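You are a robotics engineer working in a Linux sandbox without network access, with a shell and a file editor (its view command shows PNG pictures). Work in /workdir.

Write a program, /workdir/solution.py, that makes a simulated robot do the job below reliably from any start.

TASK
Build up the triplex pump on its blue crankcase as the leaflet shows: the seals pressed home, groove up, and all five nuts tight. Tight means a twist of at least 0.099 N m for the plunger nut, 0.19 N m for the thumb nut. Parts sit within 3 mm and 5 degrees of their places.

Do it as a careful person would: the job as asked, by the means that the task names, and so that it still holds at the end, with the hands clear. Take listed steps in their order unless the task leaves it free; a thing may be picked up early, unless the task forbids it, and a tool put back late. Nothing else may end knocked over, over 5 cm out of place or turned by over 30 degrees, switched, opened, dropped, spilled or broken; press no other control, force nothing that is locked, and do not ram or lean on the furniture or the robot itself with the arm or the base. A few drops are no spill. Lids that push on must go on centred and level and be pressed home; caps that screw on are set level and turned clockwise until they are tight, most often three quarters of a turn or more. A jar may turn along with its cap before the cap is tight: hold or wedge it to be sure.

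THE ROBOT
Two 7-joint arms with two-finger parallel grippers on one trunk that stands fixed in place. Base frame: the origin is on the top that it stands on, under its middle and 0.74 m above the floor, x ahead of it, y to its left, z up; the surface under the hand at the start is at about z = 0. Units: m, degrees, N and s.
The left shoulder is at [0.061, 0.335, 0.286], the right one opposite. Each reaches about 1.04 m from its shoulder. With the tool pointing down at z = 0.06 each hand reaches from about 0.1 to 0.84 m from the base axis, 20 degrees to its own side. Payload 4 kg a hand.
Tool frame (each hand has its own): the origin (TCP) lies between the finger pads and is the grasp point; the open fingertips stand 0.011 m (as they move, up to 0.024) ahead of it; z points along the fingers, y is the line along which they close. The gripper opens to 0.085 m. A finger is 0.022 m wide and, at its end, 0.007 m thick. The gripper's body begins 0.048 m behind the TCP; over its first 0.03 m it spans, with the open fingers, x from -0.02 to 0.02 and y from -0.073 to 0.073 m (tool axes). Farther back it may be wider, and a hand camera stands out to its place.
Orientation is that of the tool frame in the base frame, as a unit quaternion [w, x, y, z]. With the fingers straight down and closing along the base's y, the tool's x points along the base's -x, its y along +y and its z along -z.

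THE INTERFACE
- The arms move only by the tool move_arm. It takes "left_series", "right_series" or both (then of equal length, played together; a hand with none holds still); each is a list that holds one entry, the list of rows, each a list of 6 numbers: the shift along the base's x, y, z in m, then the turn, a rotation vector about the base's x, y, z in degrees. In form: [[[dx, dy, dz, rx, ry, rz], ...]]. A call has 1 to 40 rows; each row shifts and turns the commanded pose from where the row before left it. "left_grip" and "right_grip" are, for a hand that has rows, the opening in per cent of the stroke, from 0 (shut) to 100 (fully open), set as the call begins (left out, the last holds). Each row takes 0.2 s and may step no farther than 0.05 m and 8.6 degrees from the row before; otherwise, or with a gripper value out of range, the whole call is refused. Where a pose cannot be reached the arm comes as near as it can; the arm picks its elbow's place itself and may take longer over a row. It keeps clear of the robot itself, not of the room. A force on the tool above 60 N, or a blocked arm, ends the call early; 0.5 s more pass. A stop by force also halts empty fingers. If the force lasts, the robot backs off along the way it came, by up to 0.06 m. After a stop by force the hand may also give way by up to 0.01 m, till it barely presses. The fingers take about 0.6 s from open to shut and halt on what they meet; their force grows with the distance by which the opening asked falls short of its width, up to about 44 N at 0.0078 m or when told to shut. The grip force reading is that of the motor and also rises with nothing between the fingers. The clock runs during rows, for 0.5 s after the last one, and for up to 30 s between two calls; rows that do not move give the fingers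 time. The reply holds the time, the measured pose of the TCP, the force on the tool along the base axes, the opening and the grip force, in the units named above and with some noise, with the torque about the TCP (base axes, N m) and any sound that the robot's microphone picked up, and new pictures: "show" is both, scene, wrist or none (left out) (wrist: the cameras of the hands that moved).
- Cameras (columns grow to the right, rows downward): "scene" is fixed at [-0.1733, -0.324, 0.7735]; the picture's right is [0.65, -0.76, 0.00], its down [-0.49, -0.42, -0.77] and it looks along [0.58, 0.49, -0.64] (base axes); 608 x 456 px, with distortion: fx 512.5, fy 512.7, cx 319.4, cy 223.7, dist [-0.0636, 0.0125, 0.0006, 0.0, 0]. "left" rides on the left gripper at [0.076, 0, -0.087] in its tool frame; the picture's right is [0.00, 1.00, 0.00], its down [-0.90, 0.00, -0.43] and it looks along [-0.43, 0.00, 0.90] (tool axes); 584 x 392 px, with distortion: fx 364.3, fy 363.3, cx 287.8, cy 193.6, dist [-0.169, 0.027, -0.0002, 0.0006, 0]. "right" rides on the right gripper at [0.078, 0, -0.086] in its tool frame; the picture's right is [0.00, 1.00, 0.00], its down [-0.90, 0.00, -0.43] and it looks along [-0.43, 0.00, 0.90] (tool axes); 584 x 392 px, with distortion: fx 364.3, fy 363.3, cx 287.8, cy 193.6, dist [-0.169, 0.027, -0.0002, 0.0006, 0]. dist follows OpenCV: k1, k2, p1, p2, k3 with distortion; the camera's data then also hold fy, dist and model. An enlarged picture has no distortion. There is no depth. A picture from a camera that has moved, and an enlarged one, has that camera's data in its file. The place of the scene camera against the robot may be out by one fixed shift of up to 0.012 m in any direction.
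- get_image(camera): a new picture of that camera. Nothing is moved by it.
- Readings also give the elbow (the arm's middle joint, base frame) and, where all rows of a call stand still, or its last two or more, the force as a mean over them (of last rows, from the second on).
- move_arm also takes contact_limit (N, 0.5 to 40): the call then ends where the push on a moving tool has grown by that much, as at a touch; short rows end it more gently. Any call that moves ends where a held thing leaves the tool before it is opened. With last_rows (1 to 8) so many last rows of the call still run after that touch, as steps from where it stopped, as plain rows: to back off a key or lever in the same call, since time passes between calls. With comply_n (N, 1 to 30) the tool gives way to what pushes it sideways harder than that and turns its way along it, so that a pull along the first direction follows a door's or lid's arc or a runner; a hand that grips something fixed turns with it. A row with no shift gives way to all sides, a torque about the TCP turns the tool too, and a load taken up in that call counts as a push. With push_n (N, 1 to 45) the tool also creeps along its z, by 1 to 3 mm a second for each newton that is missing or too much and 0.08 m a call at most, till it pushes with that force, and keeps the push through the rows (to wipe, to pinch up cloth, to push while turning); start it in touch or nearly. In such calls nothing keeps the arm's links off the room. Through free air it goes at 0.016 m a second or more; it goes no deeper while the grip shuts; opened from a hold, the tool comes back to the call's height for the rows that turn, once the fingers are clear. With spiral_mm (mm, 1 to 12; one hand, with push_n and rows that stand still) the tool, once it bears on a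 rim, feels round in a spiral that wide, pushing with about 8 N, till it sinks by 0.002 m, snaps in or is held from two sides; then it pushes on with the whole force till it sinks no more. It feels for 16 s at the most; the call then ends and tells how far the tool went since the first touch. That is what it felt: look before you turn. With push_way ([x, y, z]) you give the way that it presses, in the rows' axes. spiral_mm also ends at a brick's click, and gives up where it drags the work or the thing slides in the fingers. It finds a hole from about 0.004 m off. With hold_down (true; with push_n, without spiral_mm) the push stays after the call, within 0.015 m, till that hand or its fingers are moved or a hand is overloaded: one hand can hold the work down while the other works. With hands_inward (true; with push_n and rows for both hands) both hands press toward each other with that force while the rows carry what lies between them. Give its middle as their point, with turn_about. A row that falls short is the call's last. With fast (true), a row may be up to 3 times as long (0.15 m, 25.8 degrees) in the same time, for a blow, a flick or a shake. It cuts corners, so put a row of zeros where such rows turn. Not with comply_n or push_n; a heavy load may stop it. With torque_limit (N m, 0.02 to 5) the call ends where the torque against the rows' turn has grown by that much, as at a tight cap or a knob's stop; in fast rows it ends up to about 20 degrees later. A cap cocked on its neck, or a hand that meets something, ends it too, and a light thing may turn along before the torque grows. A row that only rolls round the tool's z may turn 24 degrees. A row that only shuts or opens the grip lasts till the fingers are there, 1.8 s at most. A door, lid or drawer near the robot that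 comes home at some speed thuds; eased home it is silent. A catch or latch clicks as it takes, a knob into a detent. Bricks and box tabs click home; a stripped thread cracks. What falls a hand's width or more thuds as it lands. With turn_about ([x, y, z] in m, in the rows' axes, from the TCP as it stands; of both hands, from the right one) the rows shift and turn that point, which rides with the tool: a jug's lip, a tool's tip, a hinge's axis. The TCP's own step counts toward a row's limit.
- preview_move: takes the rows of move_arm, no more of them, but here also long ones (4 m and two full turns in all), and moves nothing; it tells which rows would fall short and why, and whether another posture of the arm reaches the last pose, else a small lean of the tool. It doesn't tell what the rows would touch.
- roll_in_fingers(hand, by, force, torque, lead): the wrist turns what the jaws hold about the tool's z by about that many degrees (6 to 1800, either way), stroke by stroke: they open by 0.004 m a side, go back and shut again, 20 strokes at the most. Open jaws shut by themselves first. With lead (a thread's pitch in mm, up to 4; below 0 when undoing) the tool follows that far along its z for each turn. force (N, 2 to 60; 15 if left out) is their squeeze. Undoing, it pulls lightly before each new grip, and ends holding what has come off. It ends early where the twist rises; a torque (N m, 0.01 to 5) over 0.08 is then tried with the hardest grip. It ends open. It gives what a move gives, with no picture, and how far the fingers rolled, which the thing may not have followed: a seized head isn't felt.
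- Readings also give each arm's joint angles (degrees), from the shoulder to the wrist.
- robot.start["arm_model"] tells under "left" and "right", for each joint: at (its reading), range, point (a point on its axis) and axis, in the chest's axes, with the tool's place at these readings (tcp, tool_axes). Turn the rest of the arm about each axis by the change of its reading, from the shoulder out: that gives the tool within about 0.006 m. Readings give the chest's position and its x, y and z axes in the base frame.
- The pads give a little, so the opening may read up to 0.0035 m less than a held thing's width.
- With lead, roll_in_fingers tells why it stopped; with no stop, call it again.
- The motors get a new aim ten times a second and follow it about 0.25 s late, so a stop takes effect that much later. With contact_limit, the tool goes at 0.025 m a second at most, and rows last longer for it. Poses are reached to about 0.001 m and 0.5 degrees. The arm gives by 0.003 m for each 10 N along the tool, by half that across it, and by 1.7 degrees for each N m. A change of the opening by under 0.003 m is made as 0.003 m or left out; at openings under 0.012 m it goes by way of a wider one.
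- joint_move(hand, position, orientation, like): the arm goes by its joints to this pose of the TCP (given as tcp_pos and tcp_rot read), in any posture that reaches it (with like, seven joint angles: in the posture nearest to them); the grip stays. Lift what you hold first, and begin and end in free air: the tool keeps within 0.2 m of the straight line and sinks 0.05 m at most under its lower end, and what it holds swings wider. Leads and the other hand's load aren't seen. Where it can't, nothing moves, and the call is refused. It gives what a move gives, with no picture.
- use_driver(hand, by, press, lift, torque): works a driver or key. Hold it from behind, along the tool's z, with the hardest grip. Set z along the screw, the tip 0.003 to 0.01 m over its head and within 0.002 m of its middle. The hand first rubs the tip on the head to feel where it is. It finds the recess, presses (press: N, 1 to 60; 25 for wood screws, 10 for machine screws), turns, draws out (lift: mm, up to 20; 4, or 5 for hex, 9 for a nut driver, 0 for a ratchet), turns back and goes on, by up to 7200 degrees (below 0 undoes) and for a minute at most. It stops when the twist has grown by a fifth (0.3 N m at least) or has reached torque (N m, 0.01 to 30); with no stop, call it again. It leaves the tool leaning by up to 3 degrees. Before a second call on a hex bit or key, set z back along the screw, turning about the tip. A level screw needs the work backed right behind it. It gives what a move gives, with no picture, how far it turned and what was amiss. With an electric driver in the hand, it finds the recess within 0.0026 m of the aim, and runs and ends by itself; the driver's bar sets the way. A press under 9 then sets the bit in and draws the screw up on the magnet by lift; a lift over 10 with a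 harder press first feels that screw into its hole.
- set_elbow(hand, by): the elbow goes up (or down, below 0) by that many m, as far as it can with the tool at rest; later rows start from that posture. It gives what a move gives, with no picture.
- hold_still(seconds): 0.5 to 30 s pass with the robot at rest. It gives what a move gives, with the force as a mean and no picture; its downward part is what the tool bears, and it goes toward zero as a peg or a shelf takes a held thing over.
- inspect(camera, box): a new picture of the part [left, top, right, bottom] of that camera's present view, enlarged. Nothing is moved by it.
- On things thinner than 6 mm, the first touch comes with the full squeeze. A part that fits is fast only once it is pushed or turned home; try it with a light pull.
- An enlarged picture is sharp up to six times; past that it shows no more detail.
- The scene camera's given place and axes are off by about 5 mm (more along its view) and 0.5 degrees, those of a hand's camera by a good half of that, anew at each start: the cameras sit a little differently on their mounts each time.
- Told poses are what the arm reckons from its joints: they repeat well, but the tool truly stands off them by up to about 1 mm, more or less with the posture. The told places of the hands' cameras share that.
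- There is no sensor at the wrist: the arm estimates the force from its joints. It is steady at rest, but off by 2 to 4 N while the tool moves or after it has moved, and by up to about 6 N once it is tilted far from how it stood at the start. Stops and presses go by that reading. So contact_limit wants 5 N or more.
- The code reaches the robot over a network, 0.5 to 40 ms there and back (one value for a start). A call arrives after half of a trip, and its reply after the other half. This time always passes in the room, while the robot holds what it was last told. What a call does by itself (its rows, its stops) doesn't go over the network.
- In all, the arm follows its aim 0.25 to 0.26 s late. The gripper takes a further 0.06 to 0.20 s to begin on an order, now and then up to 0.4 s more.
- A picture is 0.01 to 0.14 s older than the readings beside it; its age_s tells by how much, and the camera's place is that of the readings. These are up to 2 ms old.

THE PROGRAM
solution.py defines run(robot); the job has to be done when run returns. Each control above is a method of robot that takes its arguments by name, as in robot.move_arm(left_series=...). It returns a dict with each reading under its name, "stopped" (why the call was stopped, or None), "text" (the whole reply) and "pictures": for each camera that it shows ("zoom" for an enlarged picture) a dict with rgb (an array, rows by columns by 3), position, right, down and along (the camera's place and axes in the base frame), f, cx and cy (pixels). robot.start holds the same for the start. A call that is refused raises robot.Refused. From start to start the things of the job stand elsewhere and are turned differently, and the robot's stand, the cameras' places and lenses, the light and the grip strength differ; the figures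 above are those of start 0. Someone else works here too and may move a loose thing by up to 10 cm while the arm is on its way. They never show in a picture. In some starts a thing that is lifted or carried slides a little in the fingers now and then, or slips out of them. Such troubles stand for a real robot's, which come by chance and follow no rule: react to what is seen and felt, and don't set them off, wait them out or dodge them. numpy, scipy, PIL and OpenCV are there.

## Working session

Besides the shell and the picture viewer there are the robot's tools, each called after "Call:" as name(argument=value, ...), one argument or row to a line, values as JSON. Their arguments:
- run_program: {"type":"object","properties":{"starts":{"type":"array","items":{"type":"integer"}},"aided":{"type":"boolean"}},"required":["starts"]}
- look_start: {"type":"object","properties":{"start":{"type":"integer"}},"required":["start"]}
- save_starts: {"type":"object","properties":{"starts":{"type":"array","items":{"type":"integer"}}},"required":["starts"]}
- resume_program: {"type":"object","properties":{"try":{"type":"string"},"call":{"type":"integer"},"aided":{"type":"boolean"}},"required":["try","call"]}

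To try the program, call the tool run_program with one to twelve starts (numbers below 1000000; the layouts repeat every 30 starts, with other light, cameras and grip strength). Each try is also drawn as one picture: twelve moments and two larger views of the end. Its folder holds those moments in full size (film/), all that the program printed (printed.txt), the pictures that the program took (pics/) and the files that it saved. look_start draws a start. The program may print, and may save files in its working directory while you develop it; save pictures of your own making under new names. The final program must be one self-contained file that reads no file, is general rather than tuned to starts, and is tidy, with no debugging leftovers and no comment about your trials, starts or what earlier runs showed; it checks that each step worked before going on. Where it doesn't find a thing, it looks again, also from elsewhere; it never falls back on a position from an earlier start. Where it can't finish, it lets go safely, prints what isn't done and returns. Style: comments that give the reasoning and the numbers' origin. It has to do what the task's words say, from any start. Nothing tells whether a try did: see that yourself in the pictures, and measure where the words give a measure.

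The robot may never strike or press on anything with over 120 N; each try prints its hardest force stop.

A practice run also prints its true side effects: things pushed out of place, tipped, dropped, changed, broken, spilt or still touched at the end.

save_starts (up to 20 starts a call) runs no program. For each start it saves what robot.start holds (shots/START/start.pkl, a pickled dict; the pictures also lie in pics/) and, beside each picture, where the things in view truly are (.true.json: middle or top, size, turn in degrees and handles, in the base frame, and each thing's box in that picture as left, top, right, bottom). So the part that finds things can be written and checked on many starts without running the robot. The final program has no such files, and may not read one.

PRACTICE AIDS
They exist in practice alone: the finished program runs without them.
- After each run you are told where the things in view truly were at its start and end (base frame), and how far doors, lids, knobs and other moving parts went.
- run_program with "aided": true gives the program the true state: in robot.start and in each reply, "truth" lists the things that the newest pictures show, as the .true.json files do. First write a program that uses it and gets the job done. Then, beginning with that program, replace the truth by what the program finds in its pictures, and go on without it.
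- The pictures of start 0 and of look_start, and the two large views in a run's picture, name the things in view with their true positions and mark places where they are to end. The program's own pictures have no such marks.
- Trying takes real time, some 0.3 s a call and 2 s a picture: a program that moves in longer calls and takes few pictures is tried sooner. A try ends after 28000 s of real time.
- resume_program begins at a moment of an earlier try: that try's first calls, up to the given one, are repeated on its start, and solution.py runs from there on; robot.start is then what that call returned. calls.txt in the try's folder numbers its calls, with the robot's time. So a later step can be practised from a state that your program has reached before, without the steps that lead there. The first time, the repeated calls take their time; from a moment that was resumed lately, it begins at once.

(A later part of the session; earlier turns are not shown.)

```bash
cd /workdir; cat src/10_base.py src/20_view.py src/25_edges.py src/30_case.py
```

```text
"""Builds up the triplex pump in the leaflet's order: plungers, plunger nuts, brass rings,
seals, manifold, thumb nuts.

Everything is found with the hand cameras. They are first calibrated on the bolted-down
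crankcase; each part is then located just before it is gripped, measured again in the fingers,
led home by touch, and checked on its seat. Lengths are in metres, angles in degrees.
"""
import re
from collections import namedtuple
from contextlib import suppress
from functools import lru_cache
from itertools import islice

import cv2
import numpy as np
from scipy.spatial import cKDTree
from scipy.spatial.transform import Rotation

# ---------------------------------------------------------------------------------------------
# The pump. Sizes were measured on the parts with calibrated pictures and by touch.
# Crankcase frame: origin on the bench under the middle rod, x along the row of rods, z up.

DECK_Z = 0.048                    # the grey deck that plungers and rings stand on
DECK_HALF = (0.0895, 0.0256)
PLATE_Z = 0.006                   # the dark plate that is bolted to the bench
PLATE_HALF = (0.121, 0.0627)
ROD_XS, ROD_TOP = (-0.04, 0.0, 0.04), 0.098
STUD_XS, STUD_TOP = (-0.078, 0.078), 0.1225
ROD_RADIUS = 0.0039               # rods and studs are both M8
ROD_END_RADIUS = 0.0029           # the flat inside the chamfer of their ends
BOSS_RADIUS, BOSS_Z = 0.010, 0.058
PITCH = 0.00125

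# ---------------------------------------------------------------------------------------------
# The robot. Link lengths are those of its arm model.

UPPER_ARM, FOREARM, WRIST_TO_TCP = 0.4208, 0.3143, 0.3095
SHOULDERS = {"left": np.array([0.06, 0.33, 0.2858]), "right": np.array([0.06, -0.33, 0.2858])}
STROKE = 0.085
CAMERA_IN_TOOL = np.array([0.077, 0.0, -0.0865])
CAMERA_SLANT = 25.7               # between the camera's axis and the tool's z


class Trouble(Exception):
    """A step did not work out; the message says which and how."""


# ---------------------------------------------------------------------------------------------
# Geometry

def about(axis, degrees):
    """Matrix of a turn about the x, y or z axis."""
    c, s = np.cos(np.radians(degrees)), np.sin(np.radians(degrees))
    i, j = {"x": (1, 2), "y": (2, 0), "z": (0, 1)}[axis]
    matrix = np.eye(3)
    matrix[i, i], matrix[i, j], matrix[j, i], matrix[j, j] = c, -s, s, c
    return matrix


def wrap(degrees, period=360.0):
    return (degrees + period / 2) % period - period / 2


def bearing(vector):
    return float(np.degrees(np.arctan2(vector[1], vector[0])))


def unit(vectors):
    return vectors / np.maximum(np.linalg.norm(vectors, axis=-1, keepdims=True), 1e-12)


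def up(height):
    return np.array([0.0, 0.0, height])


def turn_between(start, end):
    """Rotation vector (degrees, base axes) that leads from one orientation to another."""
    return Rotation.from_matrix(end @ start.T).as_rotvec(degrees=True)


class Pose:
    """A pose of the tool. With no lean it points straight down and its camera looks toward
    `yaw`; a positive lean swings the fingertips that way, about the line the jaws close along."""

    def __init__(self, position, yaw, lean=0.0):
        self.p, self.yaw, self.lean = np.array(position, float), float(yaw), float(lean)
        self.R = about("z", yaw) @ about("y", -lean) @ np.diag([-1.0, 1.0, -1.0])

    def moved(self, shift):
        return Pose(self.p + shift, self.yaw, self.lean)

    def at_height(self, z):
        return self.moved(up(z - self.p[2]))

    @staticmethod
    def nearest_to(position, axes):
        """The pose that leaves out the little sideways tilt which measured axes have."""
        yaw = bearing(axes[:, 1]) - 90
        ahead = axes[:, 2] @ about("z", yaw)
        return Pose(position, yaw, bearing([-ahead[2], ahead[0]]))

    @staticmethod
    def viewing(point, yaw, lean, distance):
        """The pose whose camera has `point` in the middle of its picture."""
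        pose = Pose(point, yaw, lean)
        sight = about("y", -CAMERA_SLANT)[:, 2]
        return pose.moved(-pose.R @ (CAMERA_IN_TOOL + distance * sight))


class Frame:
    """Where an upright thing stands: the middle of its foot, and its turn."""

    def __init__(self, position, yaw=0.0):
        self.p, self.yaw = np.array(position, float), float(yaw)
        self.R = about("z", yaw)

    def to_base(self, points):
        return np.asarray(points, float) @ self.R.T + self.p

    def from_base(self, points):
        return (np.asarray(points, float) - self.p) @ self.R


def posture(side, pose):
    """Joint angles for a pose with the elbow straight up, or None if the arm is too short."""
    wrist = pose.p - WRIST_TO_TCP * pose.R[:, 2] - SHOULDERS[side]
    cosine = (wrist @ wrist - UPPER_ARM ** 2 - FOREARM ** 2) / (2 * UPPER_ARM * FOREARM)
    if abs(cosine) > 1:
        return None
    elbow = np.arccos(cosine)
    shoulder = (np.arctan2(np.hypot(wrist[0], wrist[1]), wrist[2])
                - np.arctan2(FOREARM * np.sin(elbow), UPPER_ARM + FOREARM * cosine))
    forearm = about("z", bearing(wrist)) @ about("y", np.degrees(shoulder + elbow))
    rest = forearm.T @ pose.R @ np.diag([-1.0, -1.0, 1.0])
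    mirror = 1 if side == "left" else -1
    return np.array([-mirror * bearing(wrist), np.degrees(shoulder), 0.0, np.degrees(elbow),
                     mirror * bearing(rest[:, 2]), np.degrees(np.arccos(np.clip(rest[2, 2], -1, 1))),
                     mirror * bearing([-rest[2, 0], rest[2, 1]])])


def in_reach(side, pose, slack=0.0):
    """Whether all joints keep a margin to their ends. The margins are widest where the arm
    would be near stretched, lean over backward, swing its elbow to spare the trunk or the wrist,
    or have the wrist so straight that it flips; poses that are only passed through may use up
    `slack` times a part of them."""
    q = posture(side, pose)
    if q is None:
        return False
    straightest = 10 + 20 * abs(np.sin(np.radians(q[4])))
    low = np.array([-160, -12, 0, 22, -110, straightest, -155]) - slack * np.array([5, 15, 0, 6, 30, 6, 12])
    high = np.array([97, 110, 0, 142.5, 110, 110, 155]) + slack * np.array([5, 0, 0, 1, 30, 4, 12])
    return bool(np.all((low <= q) & (q <= high)))

# ---------------------------------------------------------------------------------------------
# Pictures

FAINTEST_EDGE = 3.0               # contrast per pixel; the cameras' grain stays below it


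class View:
    """A picture and its camera. `mount` corrects the camera's told place: a shift and a small
    rotation vector (radians), both in the camera's own axes."""

    def __init__(self, picture, mount=np.zeros(6)):
        self.rgb = picture["rgb"]
        self.size = np.array(self.rgb.shape[1::-1])
        self.focal = np.array([picture["f"], picture.get("fy", picture["f"])])
        self.centre = np.array([picture["cx"], picture["cy"]])
        self.dist = np.array(picture.get("dist", np.zeros(5)), float)
        self.told_eye = np.array(picture["position"], float)
        self.told_axes = np.column_stack([picture["right"], picture["down"], picture["along"]])
        self.set_mount(mount)
        self.hidden = np.zeros(self.rgb.shape[:2], bool)
        # The square root evens out edge contrast between shadow and highlight.
        self.soft = cv2.GaussianBlur(np.sqrt(self.rgb.astype(np.float32) * 255), (0, 0), 0.8)

    def set_mount(self, mount):
        self.eye = self.told_eye + self.told_axes @ mount[:3]
        self.axes = self.told_axes @ Rotation.from_rotvec(mount[3:]).as_matrix()

    def project(self, points):
        local = (np.asarray(points, float) - self.eye) @ self.axes
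        depth = np.maximum(local[..., 2], 1e-4)
        x, y = local[..., 0] / depth, local[..., 1] / depth
        k1, k2, p1, p2, _ = self.dist
        r2 = np.minimum(x * x + y * y, 2.0)       # the lens model folds back far outside the picture
        gain = 1 + k1 * r2 + k2 * r2 * r2
        bent = np.stack([x * gain + 2 * p1 * x * y + p2 * (r2 + 2 * x * x),
                         y * gain + p1 * (r2 + 2 * y * y) + 2 * p2 * x * y], axis=-1)
        return bent * self.focal + self.centre

    def on_plane(self, pixels, z):
        """The points at height z that these pixels look at."""
        flat = (np.asarray(pixels, float).reshape(-1, 1, 2) - self.centre) / self.focal
        flat = cv2.undistortPoints(flat, np.eye(3), self.dist).reshape(-1, 2)
        rays = np.column_stack([flat, np.ones(len(flat))]) @ self.axes.T
        return self.eye + rays * ((z - self.eye[2]) / np.minimum(rays[:, 2:], -1e-3))

    def hide(self, points):
        """Marks the convex body with these corners as being in the way."""
        hull = cv2.convexHull(np.clip(self.project(points), -4000, 4000).astype(np.int32))
        self.hidden |= cv2.fillConvexPoly(np.zeros(self.hidden.shape, np.uint8), hull, 1) > 0

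    def inside(self, pixels, margin=0):
        return np.all((pixels >= margin) & (pixels <= self.size - 1 - margin), axis=-1)

    def scale(self, point):
        """Pixels per metre at a point."""
        return self.focal[0] / max((np.asarray(point) - self.eye) @ self.axes[:, 2], 1e-3)

    def box_around(self, point, radius):
        """The picture-shaped box that holds a ball; it is enlarged six times at most."""
        half = np.clip(radius * self.scale(point) / self.size[1], 1 / 12, 0.5) * self.size
        middle = np.clip(self.project(point), half, self.size - half)
        return [int(round(v)) for v in (*(middle - half), *(middle + half))]


def sample(image, pixels):
    """Values of an image at pixels (any shape by 2); 0 outside."""
    flat = np.asarray(pixels, np.float32).reshape(-1, 2)
    padded = np.pad(flat, ((0, -len(flat) % 1024), (0, 0))).reshape(-1, 1024, 2)
    if not len(flat):
        return np.zeros(pixels.shape[:-1] + image.shape[2:])
    values = cv2.remap(image, padded[..., 0], padded[..., 1], cv2.INTER_LINEAR)
    return values.reshape(-1, *image.shape[2:])[:len(flat)].reshape(pixels.shape[:-1] + image.shape[2:])


# An outline is an array (n, 2, 3): points on a thing's edges, each with a second point a hair
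# further along the same edge, so that moving and projecting it also gives the edge's direction.

def segment(start, end, count):
    start, end = np.array(start, float), np.array(end, float)
    points = start + ((np.arange(count) + 0.5) / count)[:, None] * (end - start)
    return np.stack([points, points + 1e-4 * unit(end - start)], axis=1)


def circle(x, z, radius, count, middle=0.0, span=360.0):
    """A level circle about (x, 0, z), or the arc of it that is centred on the bearing `middle`."""
    angles = np.radians(middle + span * ((np.arange(count) + 0.5) / count - 0.5))[:, None] + [0, 0.01]
    return np.stack([x + radius * np.cos(angles), radius * np.sin(angles), z + 0 * angles], axis=-1)


def rectangle(half, z, count):
    corners = [(half[0] * i, half[1] * j, z) for i, j in ((1, 1), (-1, 1), (-1, -1), (1, -1))]
    return np.vstack([segment(corners[k - 1], corners[k], count if k % 2 else count // 2) for k in range(4)])


def flanks(eye, x, radius, low, high, count):
    """The two lines along which an upright cylinder at (x, 0) is seen to end."""
    toward = eye[:2] - [x, 0]
    spread = np.degrees(np.arccos(min(1.0, radius / np.linalg.norm(toward))))
    feet = circle(x, 0, radius, 2, bearing(toward), 4 * spread)[:, 0]
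    return np.vstack([segment(foot + up(low), foot + up(high), count) for foot in feet])


def edge_profiles(view, outline, reach):
    """Pixels of an outline, their normals, and the contrast at each half pixel along those."""
    ends = view.project(outline)
    pixels, along = ends[:, 0], unit(ends[:, 1] - ends[:, 0])
    normals = along[:, ::-1] * [-1, 1]
    steps = np.arange(-reach - 1, reach + 1.01, 0.5)
    lines = pixels[:, None] + steps[:, None] * normals[:, None]
    colours = np.mean([sample(view.soft, lines + k * along[:, None]) for k in (-1.5, 0, 1.5)], axis=0)
    contrast = np.linalg.norm(colours[:, 2:] - colours[:, :-2], axis=-1)
    return pixels, normals, steps[1:-1], contrast * view.inside(pixels, reach + 3)[:, None]


def nearest_edges(view, outline, reach):
    """For each point of an outline: the edge that best combines strength with nearness, its
    normal, and whether it stands out of the grain."""
    pixels, normals, steps, contrast = edge_profiles(view, outline, reach)
    inner = contrast[:, 1:-1]
    peaks = inner * (inner >= contrast[:, :-2]) * (inner > contrast[:, 2:])
    best = (peaks * np.exp(-(steps[1:-1] / reach) ** 2)).argmax(axis=1)
    rows = np.arange(len(best))
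    before, at, after = (contrast[rows, best + k] for k in range(3))
    offsets = steps[best + 1] + 0.25 * (before - after) / np.minimum(before - 2 * at + after, -1e-6)
    found = peaks[rows, best] > FAINTEST_EDGE
    return pixels + (offsets * found)[:, None] * normals, normals, found


def best_shift(view, outline, shifts, cap=3 * FAINTEST_EDGE, reach=1.0):
    """The one of many shifts that lays an outline within `reach` pixels of the most edges.
    Contrast counts only up to a cap, so that many faint edges outweigh a few glaring ones."""
    ends = view.project(outline)
    normals = reach * unit(ends[:, 1] - ends[:, 0])[:, ::-1] * [-1, 1]
    pixels = view.project(outline[:, 0] + shifts[:, None])
    contrast = np.linalg.norm(sample(view.soft, pixels + normals) - sample(view.soft, pixels - normals), axis=-1)
    scores = np.mean(np.tanh(contrast / (cap * reach)) * view.inside(pixels, 2), axis=1)
    return shifts[scores.argmax()], float(scores.max())


def grid(step, *reaches):
    """All shifts of up to so much along x, y and, if it is given, z."""
    ticks = [np.arange(-round(reach / step), round(reach / step) + 1) * step for reach in (*reaches, 0)[:3]]
    return np.stack(np.meshgrid(*ticks), axis=-1).reshape(-1, 3)


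def fit_edges(model, start, spread, reaches, expected=None):
    """Adjusts the unknowns x until the outlines lie on the pictures' edges. `model(x)` lists
    pairs of view and outline; `spread` is how far each unknown may be from `expected`; edges are
    sought within each of `reaches` (pixels) in turn. Returns x and the share of points that fit."""
    x, spread = np.array(start, float), np.array(spread, float)
    expected = x.copy() if expected is None else expected

    def pixels(values):
        return np.vstack([view.project(outline[:, 0]) for view, outline in model(values)])

    for reach in reaches:
        edges, normals, found = map(np.concatenate, zip(*(nearest_edges(*pair, reach) for pair in model(x))))
        now = pixels(x)
        misses = np.sum((now - edges) * normals, axis=1)
        slopes = np.column_stack([np.sum((pixels(x + nudge) - now) * normals, axis=1) / 0.01
                                  for nudge in np.diag(0.01 * spread)])
        tolerance, step = max(0.3, reach / 4), np.zeros(len(x))
        for _ in range(8):                        # Cauchy weights let stray edges go
            weights = found / (9 * (tolerance ** 2 + (misses + slopes @ step) ** 2))
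            step = -np.linalg.solve(slopes.T @ (slopes * weights[:, None]) + np.eye(len(x)),
                                    slopes.T @ (weights * misses) + (x - expected) / spread)
        x = x + step * spread
    return x, float(np.mean(found & (np.abs(misses + slopes @ step) < max(0.7, reach / 2))))


# ---------------------------------------------------------------------------------------------
# Finding the crankcase

LIKELY_CASE = 0.25                # in full view it scores 0.4 to 0.8, the leaflet's drawings about 0.1


def blueness(rgb):
    r, g, b = cv2.GaussianBlur(rgb.astype(np.float32), (0, 0), 0.8).transpose(2, 0, 1) + 4
    return np.clip(((b - np.maximum(r, g)) / b - 0.15) / 0.15, 0, 1)


def find_pattern(view, image, height, pattern):
    """Where a long, level thing best fits a map of its colour in a view, and the sum over the map
    there. `pattern(along, across)` weighs each place by its distances from the thing's middle."""
    step, best = 0.003, (None, -np.inf)
    xs, ys = np.arange(0.0, 0.9, step), np.arange(-0.8, 0.8, step)
    level = sample(image, view.project(np.stack(np.broadcast_arrays(xs[:, None], ys[None, :], height), axis=-1)))
    offsets = np.stack(np.meshgrid(*[np.arange(-45, 46) * step] * 2, indexing="ij"), axis=-1)
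    for yaw in range(0, 180, 3):
        weights = pattern(*np.abs(offsets @ about("z", yaw)[:2, :2]).transpose(2, 0, 1))
        score = cv2.filter2D(level, -1, weights.astype(np.float32))
        i, j = np.unravel_index(score.argmax(), score.shape)
        if score[i, j] > best[1]:
            best = Frame([xs[i], ys[j], 0.0], yaw), float(score[i, j])
    return best


def rough_crankcase(views):
    """Best guess at the crankcase, and its score. From above it shows two blue bands 0.17 m long
    beside the deck; those in the leaflet's drawings are half as long. A slanting view shows one
    band only, which puts the guess off by up to 0.04 m."""
    def pattern(along, across):
        bands = (along < 0.088) & (across > 0.027) & (across < 0.041)
        bare = (along < 0.115) & (across < 0.07) & ((along > 0.092) | (across < 0.024))
        return (bands - 0.7 * bare) / bands.sum()

    return max((find_pattern(view, blueness(view.rgb), 0.04, pattern) for view in views), key=lambda found: found[1])


def crankcase_outline(view, case):
    eye = case.from_base(view.eye)
    edges = [rectangle(DECK_HALF, DECK_Z, 40), rectangle(PLATE_HALF, PLATE_Z, 30)]
    posts = [(x, DECK_Z, ROD_TOP) for x in ROD_XS] + [(x, BOSS_Z, STUD_TOP) for x in STUD_XS]
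    for x, low, high in posts:                    # the flanks end under the thread
        edges += [flanks(eye, x, ROD_RADIUS, low + 0.002, high - 0.012, 10), circle(x, high, ROD_END_RADIUS, 12)]
    edges += [circle(x, BOSS_Z, BOSS_RADIUS, 20) for x in STUD_XS]
    return case.to_base(np.vstack(edges))


def calibrate(views, rough, doubt):
    """Finds the crankcase and the camera's mount together, from views taken all round it: a
    wrong mount would make it seem to circle as the hand turns. `doubt` is how far off the rough
    place may be. Returns both, and the share of the outline that fits."""
    def lay(view, yaw):
        outline = crankcase_outline(view, Frame(rough.p, yaw))
        return best_shift(view, outline, grid(0.0015, 0.021, 0.021), 8 * FAINTEST_EDGE)

    def model(x):
        for view, shift in zip(views, x[10:].reshape(-1, 3)):
            view.set_mount(x[4:10])
            yield view, crankcase_outline(view, Frame(x[:3] + shift, x[3]))

    yaw = max(rough.yaw + np.arange(-4, 5), key=lambda turn: lay(views[0], turn)[1])
    expected = np.r_[rough.p, yaw, np.zeros(6 + 3 * len(views))]
    start = np.r_[expected[:10], np.ravel([lay(view, yaw)[0] for view in views])]
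    # The bench is at z = 0, the mount is off by some 3 mm and 0.3 degrees, and each view has an
    # error of its own since the arm's true place differs from the told one with its posture.
    spread = np.r_[doubt, doubt, 0.0003, 3.0, [0.004] * 3, [0.005] * 3, [0.0003] * (3 * len(views))]
    x, share = fit_edges(model, start, spread, (7, 6, 5, 4, 3, 2, 1.5), expected)
    return Frame(x[:3], x[3]), x[4:10], share


def refit_crankcase(view, case):
    """The crankcase as one close view shows it. The arm's error changes with its posture, so a
    part is best put on, and later checked, against the crankcase as seen from that very pose."""
    def model(x):
        yield view, crankcase_outline(view, Frame(case.p + x[:3], case.yaw + x[3]))

    x, _ = fit_edges(model, np.zeros(4), [0.001, 0.001, 0.0002, 0.3], (4, 3, 2, 1.5))
    return Frame(case.p + x[:3], case.yaw + x[3])
```

```bash
cd /workdir; cat src/40_parts.py src/45_shape.py
```

```text
# ---------------------------------------------------------------------------------------------
# Finding the parts

# `face` is the radius of the top face and `bore` that of the opening in it. The fingertips go
# down to `tips` above the part's foot: low enough for a firm hold, and high enough to stay off
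# what lies under the part once it is home. `section` lists the corners of half a cut along the
# axis, as radius and height in mm.
Kind = namedtuple("Kind", "name colour radius height face bore tips section")
PLUNGER = Kind("plunger", "pale", 0.009, 0.040, 0.009, 0.0053, 0.018, (
    (4.3, 1), (5.35, 0), (8.55, 0), (9.05, 0.6), (9.05, 39.4), (8.55, 40), (5.35, 40), (4.3, 39)))
PLUNGER_NUT = Kind("plunger nut", "pale", 0.008, 0.013, 0.0062, 0.0, 0.004, (
    (0, 10), (4.4, 10), (4.3, 1.1), (5.15, 0), (7.65, 0), (8, 0.45), (8.35, 1.95), (8.35, 10),
    (8.05, 11.55), (6.55, 13), (0, 13)))
RING = Kind("brass ring", "brass", 0.015, 0.010, 0.0145, 0.0105, 0.002, (
    (9.55, 1.3), (10.75, 0), (14.5, 0), (15, 0.7), (15, 9.3), (14.5, 10), (10.75, 10), (9.55, 8.7)))
SEAL = Kind("seal", "orange", 0.014, 0.009, 0.014, 0.0090, 0.002, (
    (9.3, 1.2), (10.4, 0), (13.5, 0), (14.1, 0.5), (14, 8), (13.3, 9), (11.75, 6), (10.15, 9), (9.25, 9)))
THUMB_NUT = Kind("thumb nut", "brass", 0.013, 0.014, 0.0123, 0.0045, 0.007, (
    (4.3, 0.7), (5.15, 0), (8.5, 0), (8.8, 4), (12.6, 4), (13.3, 4.9), (13.3, 13), (12.6, 14), (4.6, 14), (4.3, 13.6)))
MANIFOLD = Kind("manifold", "brass", 0.021, 0.056, 0.019, 0.011, 0.025, ())
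ROUND_KINDS = (PLUNGER, PLUNGER_NUT, RING, SEAL, THUMB_NUT)
REVERSIBLE = (PLUNGER, RING)      # their two ends are alike
EAR_RADIUS, EAR_BORE, EAR_TOP = 0.010, 0.0055, 0.0507     # the manifold's tubes for the studs
HEAD_RADIUS, HEAD_TOP = 0.018, 0.050                      # its three cylinder heads
PLUG_WIDTH = 0.021                                        # the hexagon on each
RAIL_MIDDLE, RAIL_HALF = (0.0, 0.020, 0.029), (0.052, 0.013)      # the flat rail along each side
PORT_MIDDLE, PORT_RADII = (-0.042, 0.025, 0.028), (0.0054, 0.009)  # and the brass port on that

SURE_PART = 0.75                  # parts in plain view score above this
FAINTEST_PART = 0.35              # and bits of other things below this
UPRIGHT, LYING, HEADLONG = 0, 90, 180


class Part:
    """A part at rest, with `place` under its middle. `tip` is how far its top has tipped over
    toward `yaw`, and `score` how surely it was seen."""

    def __init__(self, kind, place, yaw=0.0, tip=UPRIGHT, score=1.0):
        self.kind, self.place, self.yaw, self.tip, self.score = kind, np.array(place, float), yaw, tip, score
        self.centre = self.place + up(kind.radius if tip == LYING else kind.height / 2)
        self.axes = about("z", yaw) @ about("y", tip)
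        self.toppled = kind is MANIFOLD and tip == LYING
        if self.toppled:                          # it falls sideways, and rests on a port and a rail's end
            self.centre = self.place + up(0.023)
            self.axes = about("z", yaw + 90) @ about("y", -2.7) @ about("x", 90)

    def moved(self, shift, turn=0.0):
        return Part(self.kind, self.place + shift, self.yaw + turn, self.tip, self.score)

    def to_base(self, points):
        """From the part's own frame, whose origin is the middle of its foot."""
        return (points - up(self.kind.height / 2)) @ self.axes.T + self.centre

    def from_base(self, points):
        return (points - self.centre) @ self.axes + up(self.kind.height / 2)


def ramp(values, low, high):
    return np.clip((values - low) / (high - low), 0, 1)


class Materials:
    """How far each pixel of a view is bench, pale (steel, ceramic), brass or orange. Ratios of
    colours do not change in shadow, and taking them against the bench's own removes the cast."""

    def __init__(self, view):
        rgb = cv2.GaussianBlur(view.rgb.astype(np.float32), (0, 0), 0.8)
        red, self.light, blue = np.log(rgb + 3).transpose(2, 0, 1)
        to_red, to_blue = self.light - red, self.light - blue
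        green = (to_red > 0) & (to_blue > 0) & (to_red + to_blue > 0.22) & (np.abs(to_red - to_blue) < 0.25)
        green &= ~view.hidden & (rgb[..., 1] > 40)
        for ratio in (to_red, to_blue):
            ratio -= np.median(ratio[green]) if green.any() else 0.17
        # Polished brass that mirrors the lamp loses its colour and shows only as very bright.
        glare = ramp(rgb[..., 1] / np.percentile(rgb[..., 1], 99.9), 0.8, 0.9)
        foreign = ramp(np.hypot(to_red, to_blue), 0.06, 0.14) * ~view.hidden
        yellow = ramp(to_blue, 0.12, 0.3)
        self.foreign, self.bench = foreign, (1 - foreign) * ~view.hidden
        self.orange = foreign * ramp(-to_red, 0.42, 0.58)
        self.brass = (foreign - self.orange) * np.maximum(yellow, glare)
        self.pale = (foreign - self.orange) * (1 - yellow)


def rim(view, foot, radius, height, count):
    """Points round the silhouette of an upright cylinder: they lie on its foot on the side
    toward the camera, and on its top on the other."""
    toward = bearing(view.eye - foot)
    near, far = circle(0, 0, radius, count // 2, toward, 180), circle(0, height, radius, count // 2, toward + 180, 180)
    sides = flanks(view.eye - foot, 0, radius, 0, height, 1 + int(height / 0.012))
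    return np.vstack([near, far, sides]) + foot


def match_round(view, materials, kind, foot):
    """Score (0 to 1) and best place near `foot` for a part standing there. Its top must have its
    colour, an even light and, if it has one, a hole; all round it there must be bench."""
    shifts = grid(0.0016, 0.008, 0.008)

    def at(image, points):
        return sample(image, view.project(points + shifts[:, None]))

    inner, outer = (kind.bore + 0.0012, kind.face - 0.0012) if kind.bore else (0.002, kind.face - 0.001)
    top = foot + np.vstack([circle(0, kind.height, radius, 12)[:, 0] for radius in (inner, outer)])
    hole = foot + circle(0, kind.height, 0.6 * kind.bore, 8)[:, 0]
    around = rim(view, foot, kind.radius + 0.004, kind.height, 20)[:, 0]
    light = at(materials.light, top)
    free = at(materials.bench, around).mean(axis=1)
    score = (at(getattr(materials, kind.colour), top).mean(axis=1) * free) ** 2 * np.exp(-light.std(axis=1))
    if kind is SEAL:
        score *= 1 - 0.6 * at(materials.orange, hole).mean(axis=1)
    elif kind.bore:
        score *= ramp(light.mean(axis=1) - at(materials.light, hole).max(axis=1), -0.15, 0.3)
    else:                                         # any pale corner has a plain top: it must stand quite free
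        score *= ramp(free, 0.7, 0.95)
        score *= ramp(light.mean(axis=1) - at(materials.light, around).mean(axis=1), -0.5, -0.15)
    return Part(kind, foot + shifts[score.argmax()], score=float(score.max()))


def match_manifold(view, materials, foot):
    """As match_round, for a manifold whose middle plug is near `foot`: three brass plugs in a
    row, at each end a grey ear with a dark hole, and bench beyond those."""
    shifts, best = grid(0.002, 0.006, 0.006), Part(MANIFOLD, foot, score=0.0)
    plugs = np.array([circle(x, MANIFOLD.height, 0.007, 8)[:, 0] for x in ROD_XS])
    ears, holes, beyond = (np.array([circle(x, EAR_TOP, radius, 8, bearing([x, 0]), span)[:, 0] for x in STUD_XS])
                           for radius, span in ((0.0073, 360), (0.002, 360), (0.017, 240)))
    for yaw in range(0, 180, 2):
        def mean(image, points):
            return sample(image, view.project(Frame(foot, yaw).to_base(points) + shifts[:, None, None])).mean(axis=2)

        score = mean(materials.brass, plugs).min(axis=1)
        if score.max() > max(best.score, 0.3):
            score *= mean(materials.pale, ears).min(axis=1)
            score *= ramp(mean(materials.bench, beyond).mean(axis=1), 0.05, 0.4)
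            score *= np.tanh((mean(materials.light, ears) - mean(materials.light, holes)).min(axis=1) / 0.6)
            if score.max() > best.score:
                best = Part(MANIFOLD, foot + shifts[score.argmax()], yaw, score=float(score.max()))
    return best


def spots(image, size):
    """Pixels at the middles of blobs about `size` pixels across."""
    blobs = cv2.GaussianBlur(image, (0, 0), size / 3) - cv2.GaussianBlur(image, (0, 0), size)
    rows, columns = np.nonzero((blobs >= cv2.dilate(blobs, np.ones((7, 7)))) & (blobs > 0.08))
    return np.column_stack([columns, rows])


def find_parts(view, materials, kinds):
    """The parts of these kinds that a view shows standing on the bench; of rival readings, the best."""
    scale = view.scale(view.on_plane(view.centre, 0.01)[0])

    def feet(kind, size):
        pixels = spots(getattr(materials, kind.colour), size * scale)
        tops = view.on_plane(pixels, kind.height) if len(pixels) else np.zeros((0, 3))
        return tops[np.linalg.norm(tops - view.eye, axis=1) < 0.65] * [1, 1, 0]

    def top(part):
        return view.project(part.place + up(part.kind.height))

    found = [match_round(view, materials, kind, foot) for kind in kinds if kind is not MANIFOLD
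             for foot in feet(kind, 2.2 * kind.radius)]
    plugs = feet(MANIFOLD, 0.024) if MANIFOLD in kinds else []
    found += [match_manifold(view, materials, plug) for plug in plugs
              if np.sum(np.abs(np.linalg.norm(plugs - plug, axis=1) - 0.04) < 0.01) >= 2]
    parts = []
    for part in sorted(found, key=lambda part: -part.score):
        apart = all(np.linalg.norm(top(other) - top(part)) > 0.016 * scale for other in parts)
        if part.score > FAINTEST_PART and apart:
            parts.append(part)
    return parts


def find_toppled(view, materials):
    """The likeliest place for a manifold on its side: a pale bar with bench all round it."""
    def pattern(along, across):
        bar = (along < 0.085) & (across < 0.02)
        around = (along < 0.11) & (across < 0.05) & ((along > 0.097) | (across > 0.036))
        return bar / bar.sum() - around / around.sum()

    bar, contrast = find_pattern(view, materials.pale * ~view.hidden - materials.bench, 0.03, pattern)
    return Part(MANIFOLD, bar.p, bar.yaw + 90, LYING, contrast - 1)


def find_strays(view, materials, kind):
    """Blobs of a kind's colour and size with bench round them, whatever their shape."""
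    if kind is MANIFOLD:
        return [find_toppled(view, materials)]
    size, colour = np.hypot(2 * kind.radius, kind.height), getattr(materials, kind.colour) * ~view.hidden
    strays = []
    for pixel in spots(colour, 0.9 * size * view.scale(view.on_plane(view.centre, 0.01)[0])):
        centre = view.on_plane(pixel, min(kind.radius, kind.height))[0]
        inner, outer = (pixel + circle(0, 0, radius * view.scale(centre), 24)[:, 0, :2]
                        for radius in (0.4 * min(kind.radius, kind.height), size / 2 + 0.004))
        bench, foreign = sample(materials.bench, outer).mean(), sample(materials.foreign, outer).mean()
        score = min(1.0, 1.5 * sample(colour, inner).mean()) * bench / (bench + 2 * foreign + 0.1)
        if np.linalg.norm(centre - view.eye) < 0.6:
            strays.append(Part(kind, centre * [1, 1, 0], score=float(score)))
    return strays


# ---------------------------------------------------------------------------------------------
# A close look at a part

@lru_cache(maxsize=None)
def solid(kind):
    """A kind's half section as a picture of ten pixels to the mm. It is a little thinner than the
    part, so that its surface does not hide its own edges."""
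    corners = np.round(10 * np.array(kind.section)).astype(np.int32) + [0, 10]
    return cv2.erode(cv2.fillPoly(np.zeros((430, 170), np.float32), [corners], 1), np.ones((5, 5)))


def seen_past(kind, points, eye):
    """Which of the points a round part leaves in sight of `eye`, all in the part's own frame."""
    rays = points[:, None] + unit(eye - points)[:, None] * np.arange(0.0004, 0.07, 0.0004)[:, None]
    cut = np.stack([np.hypot(rays[..., 0], rays[..., 1]), rays[..., 2] + 0.001], axis=-1)
    return sample(solid(kind), 1e4 * cut).max(axis=1) < 0.5


def part_outline(kind, eye):
    """The edges of a part that can be seen from `eye`, both in its own frame, about 1.5 mm apart."""
    if kind is MANIFOLD:
        return np.vstack([circle(x, HEAD_TOP, HEAD_RADIUS, 40) for x in ROD_XS]
                         + [circle(x, EAR_TOP, radius, 30) for x in STUD_XS for radius in (EAR_RADIUS, EAR_BORE)])
    corners = np.array(kind.section) / 1000
    widest = corners[:, 0].max()
    wall = corners[corners[:, 0] > widest - 0.0002, 1]
    edges = np.vstack([circle(0, z, radius, int(4000 * radius)) for radius, z in corners if radius > 0]
                      + [flanks(eye, 0, widest, wall.min(), wall.max(), int(np.ptp(wall) / 0.0015))])
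    return edges[seen_past(kind, edges[:, 0], eye)]


def toppled_outline(eye):
    """As part_outline, for a manifold on its side: the upper rail and port, the ends of the heads
    and ears, and the ears' flanks below their webs."""
    side = about("x", 90)
    edges = [rectangle(RAIL_HALF, 0, 50) @ side + RAIL_MIDDLE]
    edges += [circle(0, 0, radius, 24) @ side + PORT_MIDDLE for radius in PORT_RADII]
    for xs, radius, top in ((ROD_XS, HEAD_RADIUS, HEAD_TOP), (STUD_XS, EAR_RADIUS, EAR_TOP)):
        edges += [circle(x, z, radius, 14, bearing(eye - [x, 0, 0]), 140) for x in xs for z in (0, top)]
    return np.vstack(edges + [flanks(eye, x, EAR_RADIUS, 0, 0.013, 8) for x in STUD_XS])


def blemishes(view, part):
    """How many points of a round part's flat faces lie on edges, where there should be none."""
    corners = np.array(part.kind.section).reshape(-1, 2) / 1000
    faces = [(z, *sorted((r, next_r))) for (r, z), (next_r, next_z) in zip(corners, corners[1:]) if z == next_z]
    rings = [circle(0, z, radius, int(4000 * radius) + 1)[:, 0]
             for z, inner, outer in faces for radius in np.arange(inner + 0.0007, outer - 0.0006, 0.0005)]
    if not rings:
        return 0.0
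    points, eye = np.vstack(rings), part.from_base(view.eye)
    pixels = view.project(part.to_base(points[seen_past(part.kind, points, eye)]))
    slopes = np.stack([sample(view.soft, pixels + step) - sample(view.soft, pixels - step) for step in np.eye(2) / 2])
    facing = ramp(abs(unit(eye)[2]), 0.3, 1.0)    # seen edge on, a face is all rim
    return float(facing * ramp(np.linalg.norm(slopes, axis=(0, 2)), FAINTEST_EDGE, 2 * FAINTEST_EDGE).sum())


# `votes` counts the points of the outline that lie on an edge, less those that do not, and
# `share` is that over their number: from -1 to 1.
Fit = namedtuple("Fit", "votes share part")


def support(view, outline):
    """Votes and share of an outline. An edge has to run the outline's way, and points count
    for less where foreshortening crowds them."""
    pixels, normals, steps, contrast = edge_profiles(view, outline, 3)
    along = normals[:, ::-1] * [1, -1]
    crossing = np.linalg.norm(sample(view.soft, pixels + along) - sample(view.soft, pixels - along), axis=-1)
    on, beside = contrast[:, np.abs(steps) <= 1].max(axis=1), contrast.min(axis=1)
    votes = 2 * ramp(on - np.maximum(beside, crossing - FAINTEST_EDGE), 0.5 * FAINTEST_EDGE, 1.5 * FAINTEST_EDGE) - 1
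    weights = np.linalg.norm(np.cross(unit(outline[:, 1] - outline[:, 0]), unit(view.eye - outline[:, 0])), axis=1)
    return float(votes @ weights), float(votes @ weights / weights.sum())


def locate(view, guesses, shifts, screens=()):
    """The best fit to an enlarged picture from some guesses at a part, which may be off by any
    of the shifts and partly behind the parts `screens`."""
    def outline_of(part):
        eye = part.from_base(view.eye)
        outline = toppled_outline(eye) if part.toppled else part_outline(part.kind, eye)
        for screen in screens:
            points = screen.from_base(part.to_base(outline[:, 0]))
            outline = outline[seen_past(screen.kind, points, screen.from_base(view.eye))]
        return outline

    def laid(part, shifts, reach):
        shift, score = best_shift(view, part.to_base(outline_of(part))[::2], shifts, reach=reach)
        return score, part.moved(shift)

    def fitted(part, reaches):
        outline = outline_of(part)
        x, _ = fit_edges(lambda x: [(view, part.moved(x[:3], x[3]).to_base(outline))],
                         np.zeros(4), [0.002, 0.002, 0.0003, 5.0], reaches)
        return part.moved(x[:3], x[3])

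    fits = []
    for _, part in sorted((laid(guess, shifts, 2.0) for guess in guesses), key=lambda pair: -pair[0])[:3]:
        part = fitted(laid(fitted(part, (5, 3)), shifts / 6, 1.0)[1], (3, 2, 1.5))
        votes, share = support(view, part.to_base(outline_of(part)))
        fits.append(Fit(votes, share, part))
    return max(fits, key=lambda fit: fit.votes)


def identify(view, guess):
    """The part that an enlarged picture shows near a guess, whichever way up it is; or None. The
    way up that accounts for the most edges wins: a seal's groove, a thumb nut's collar and a
    plunger nut's hole each add some."""
    kind, place = guess.kind, guess.place * [1, 1, 0]
    if kind is MANIFOLD:
        row = guess.yaw + guess.tip
        ways = [[Part(kind, place, row)],
                [Part(kind, place, row + side + turn, LYING) for side in (-90, 90) for turn in range(-6, 7, 2)]]
    else:
        ways = [[Part(kind, place, guess.yaw)],
                [Part(kind, place, guess.yaw + turn, LYING) for turn in range(0, 180, 9)]]
        if kind not in REVERSIBLE:
            ways += [[Part(kind, place, 0.0, HEADLONG)],
                     [Part(kind, place, guess.yaw + turn, LYING) for turn in range(180, 360, 9)]]
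    fits = [locate(view, guesses, grid(0.00075, 0.012, 0.012)) for guesses in ways]
    best = max(fits, key=lambda fit: fit.votes - blemishes(view, fit.part))
    return best.part.moved(up(-best.part.place[2])) if best.share > 0.2 else None
```

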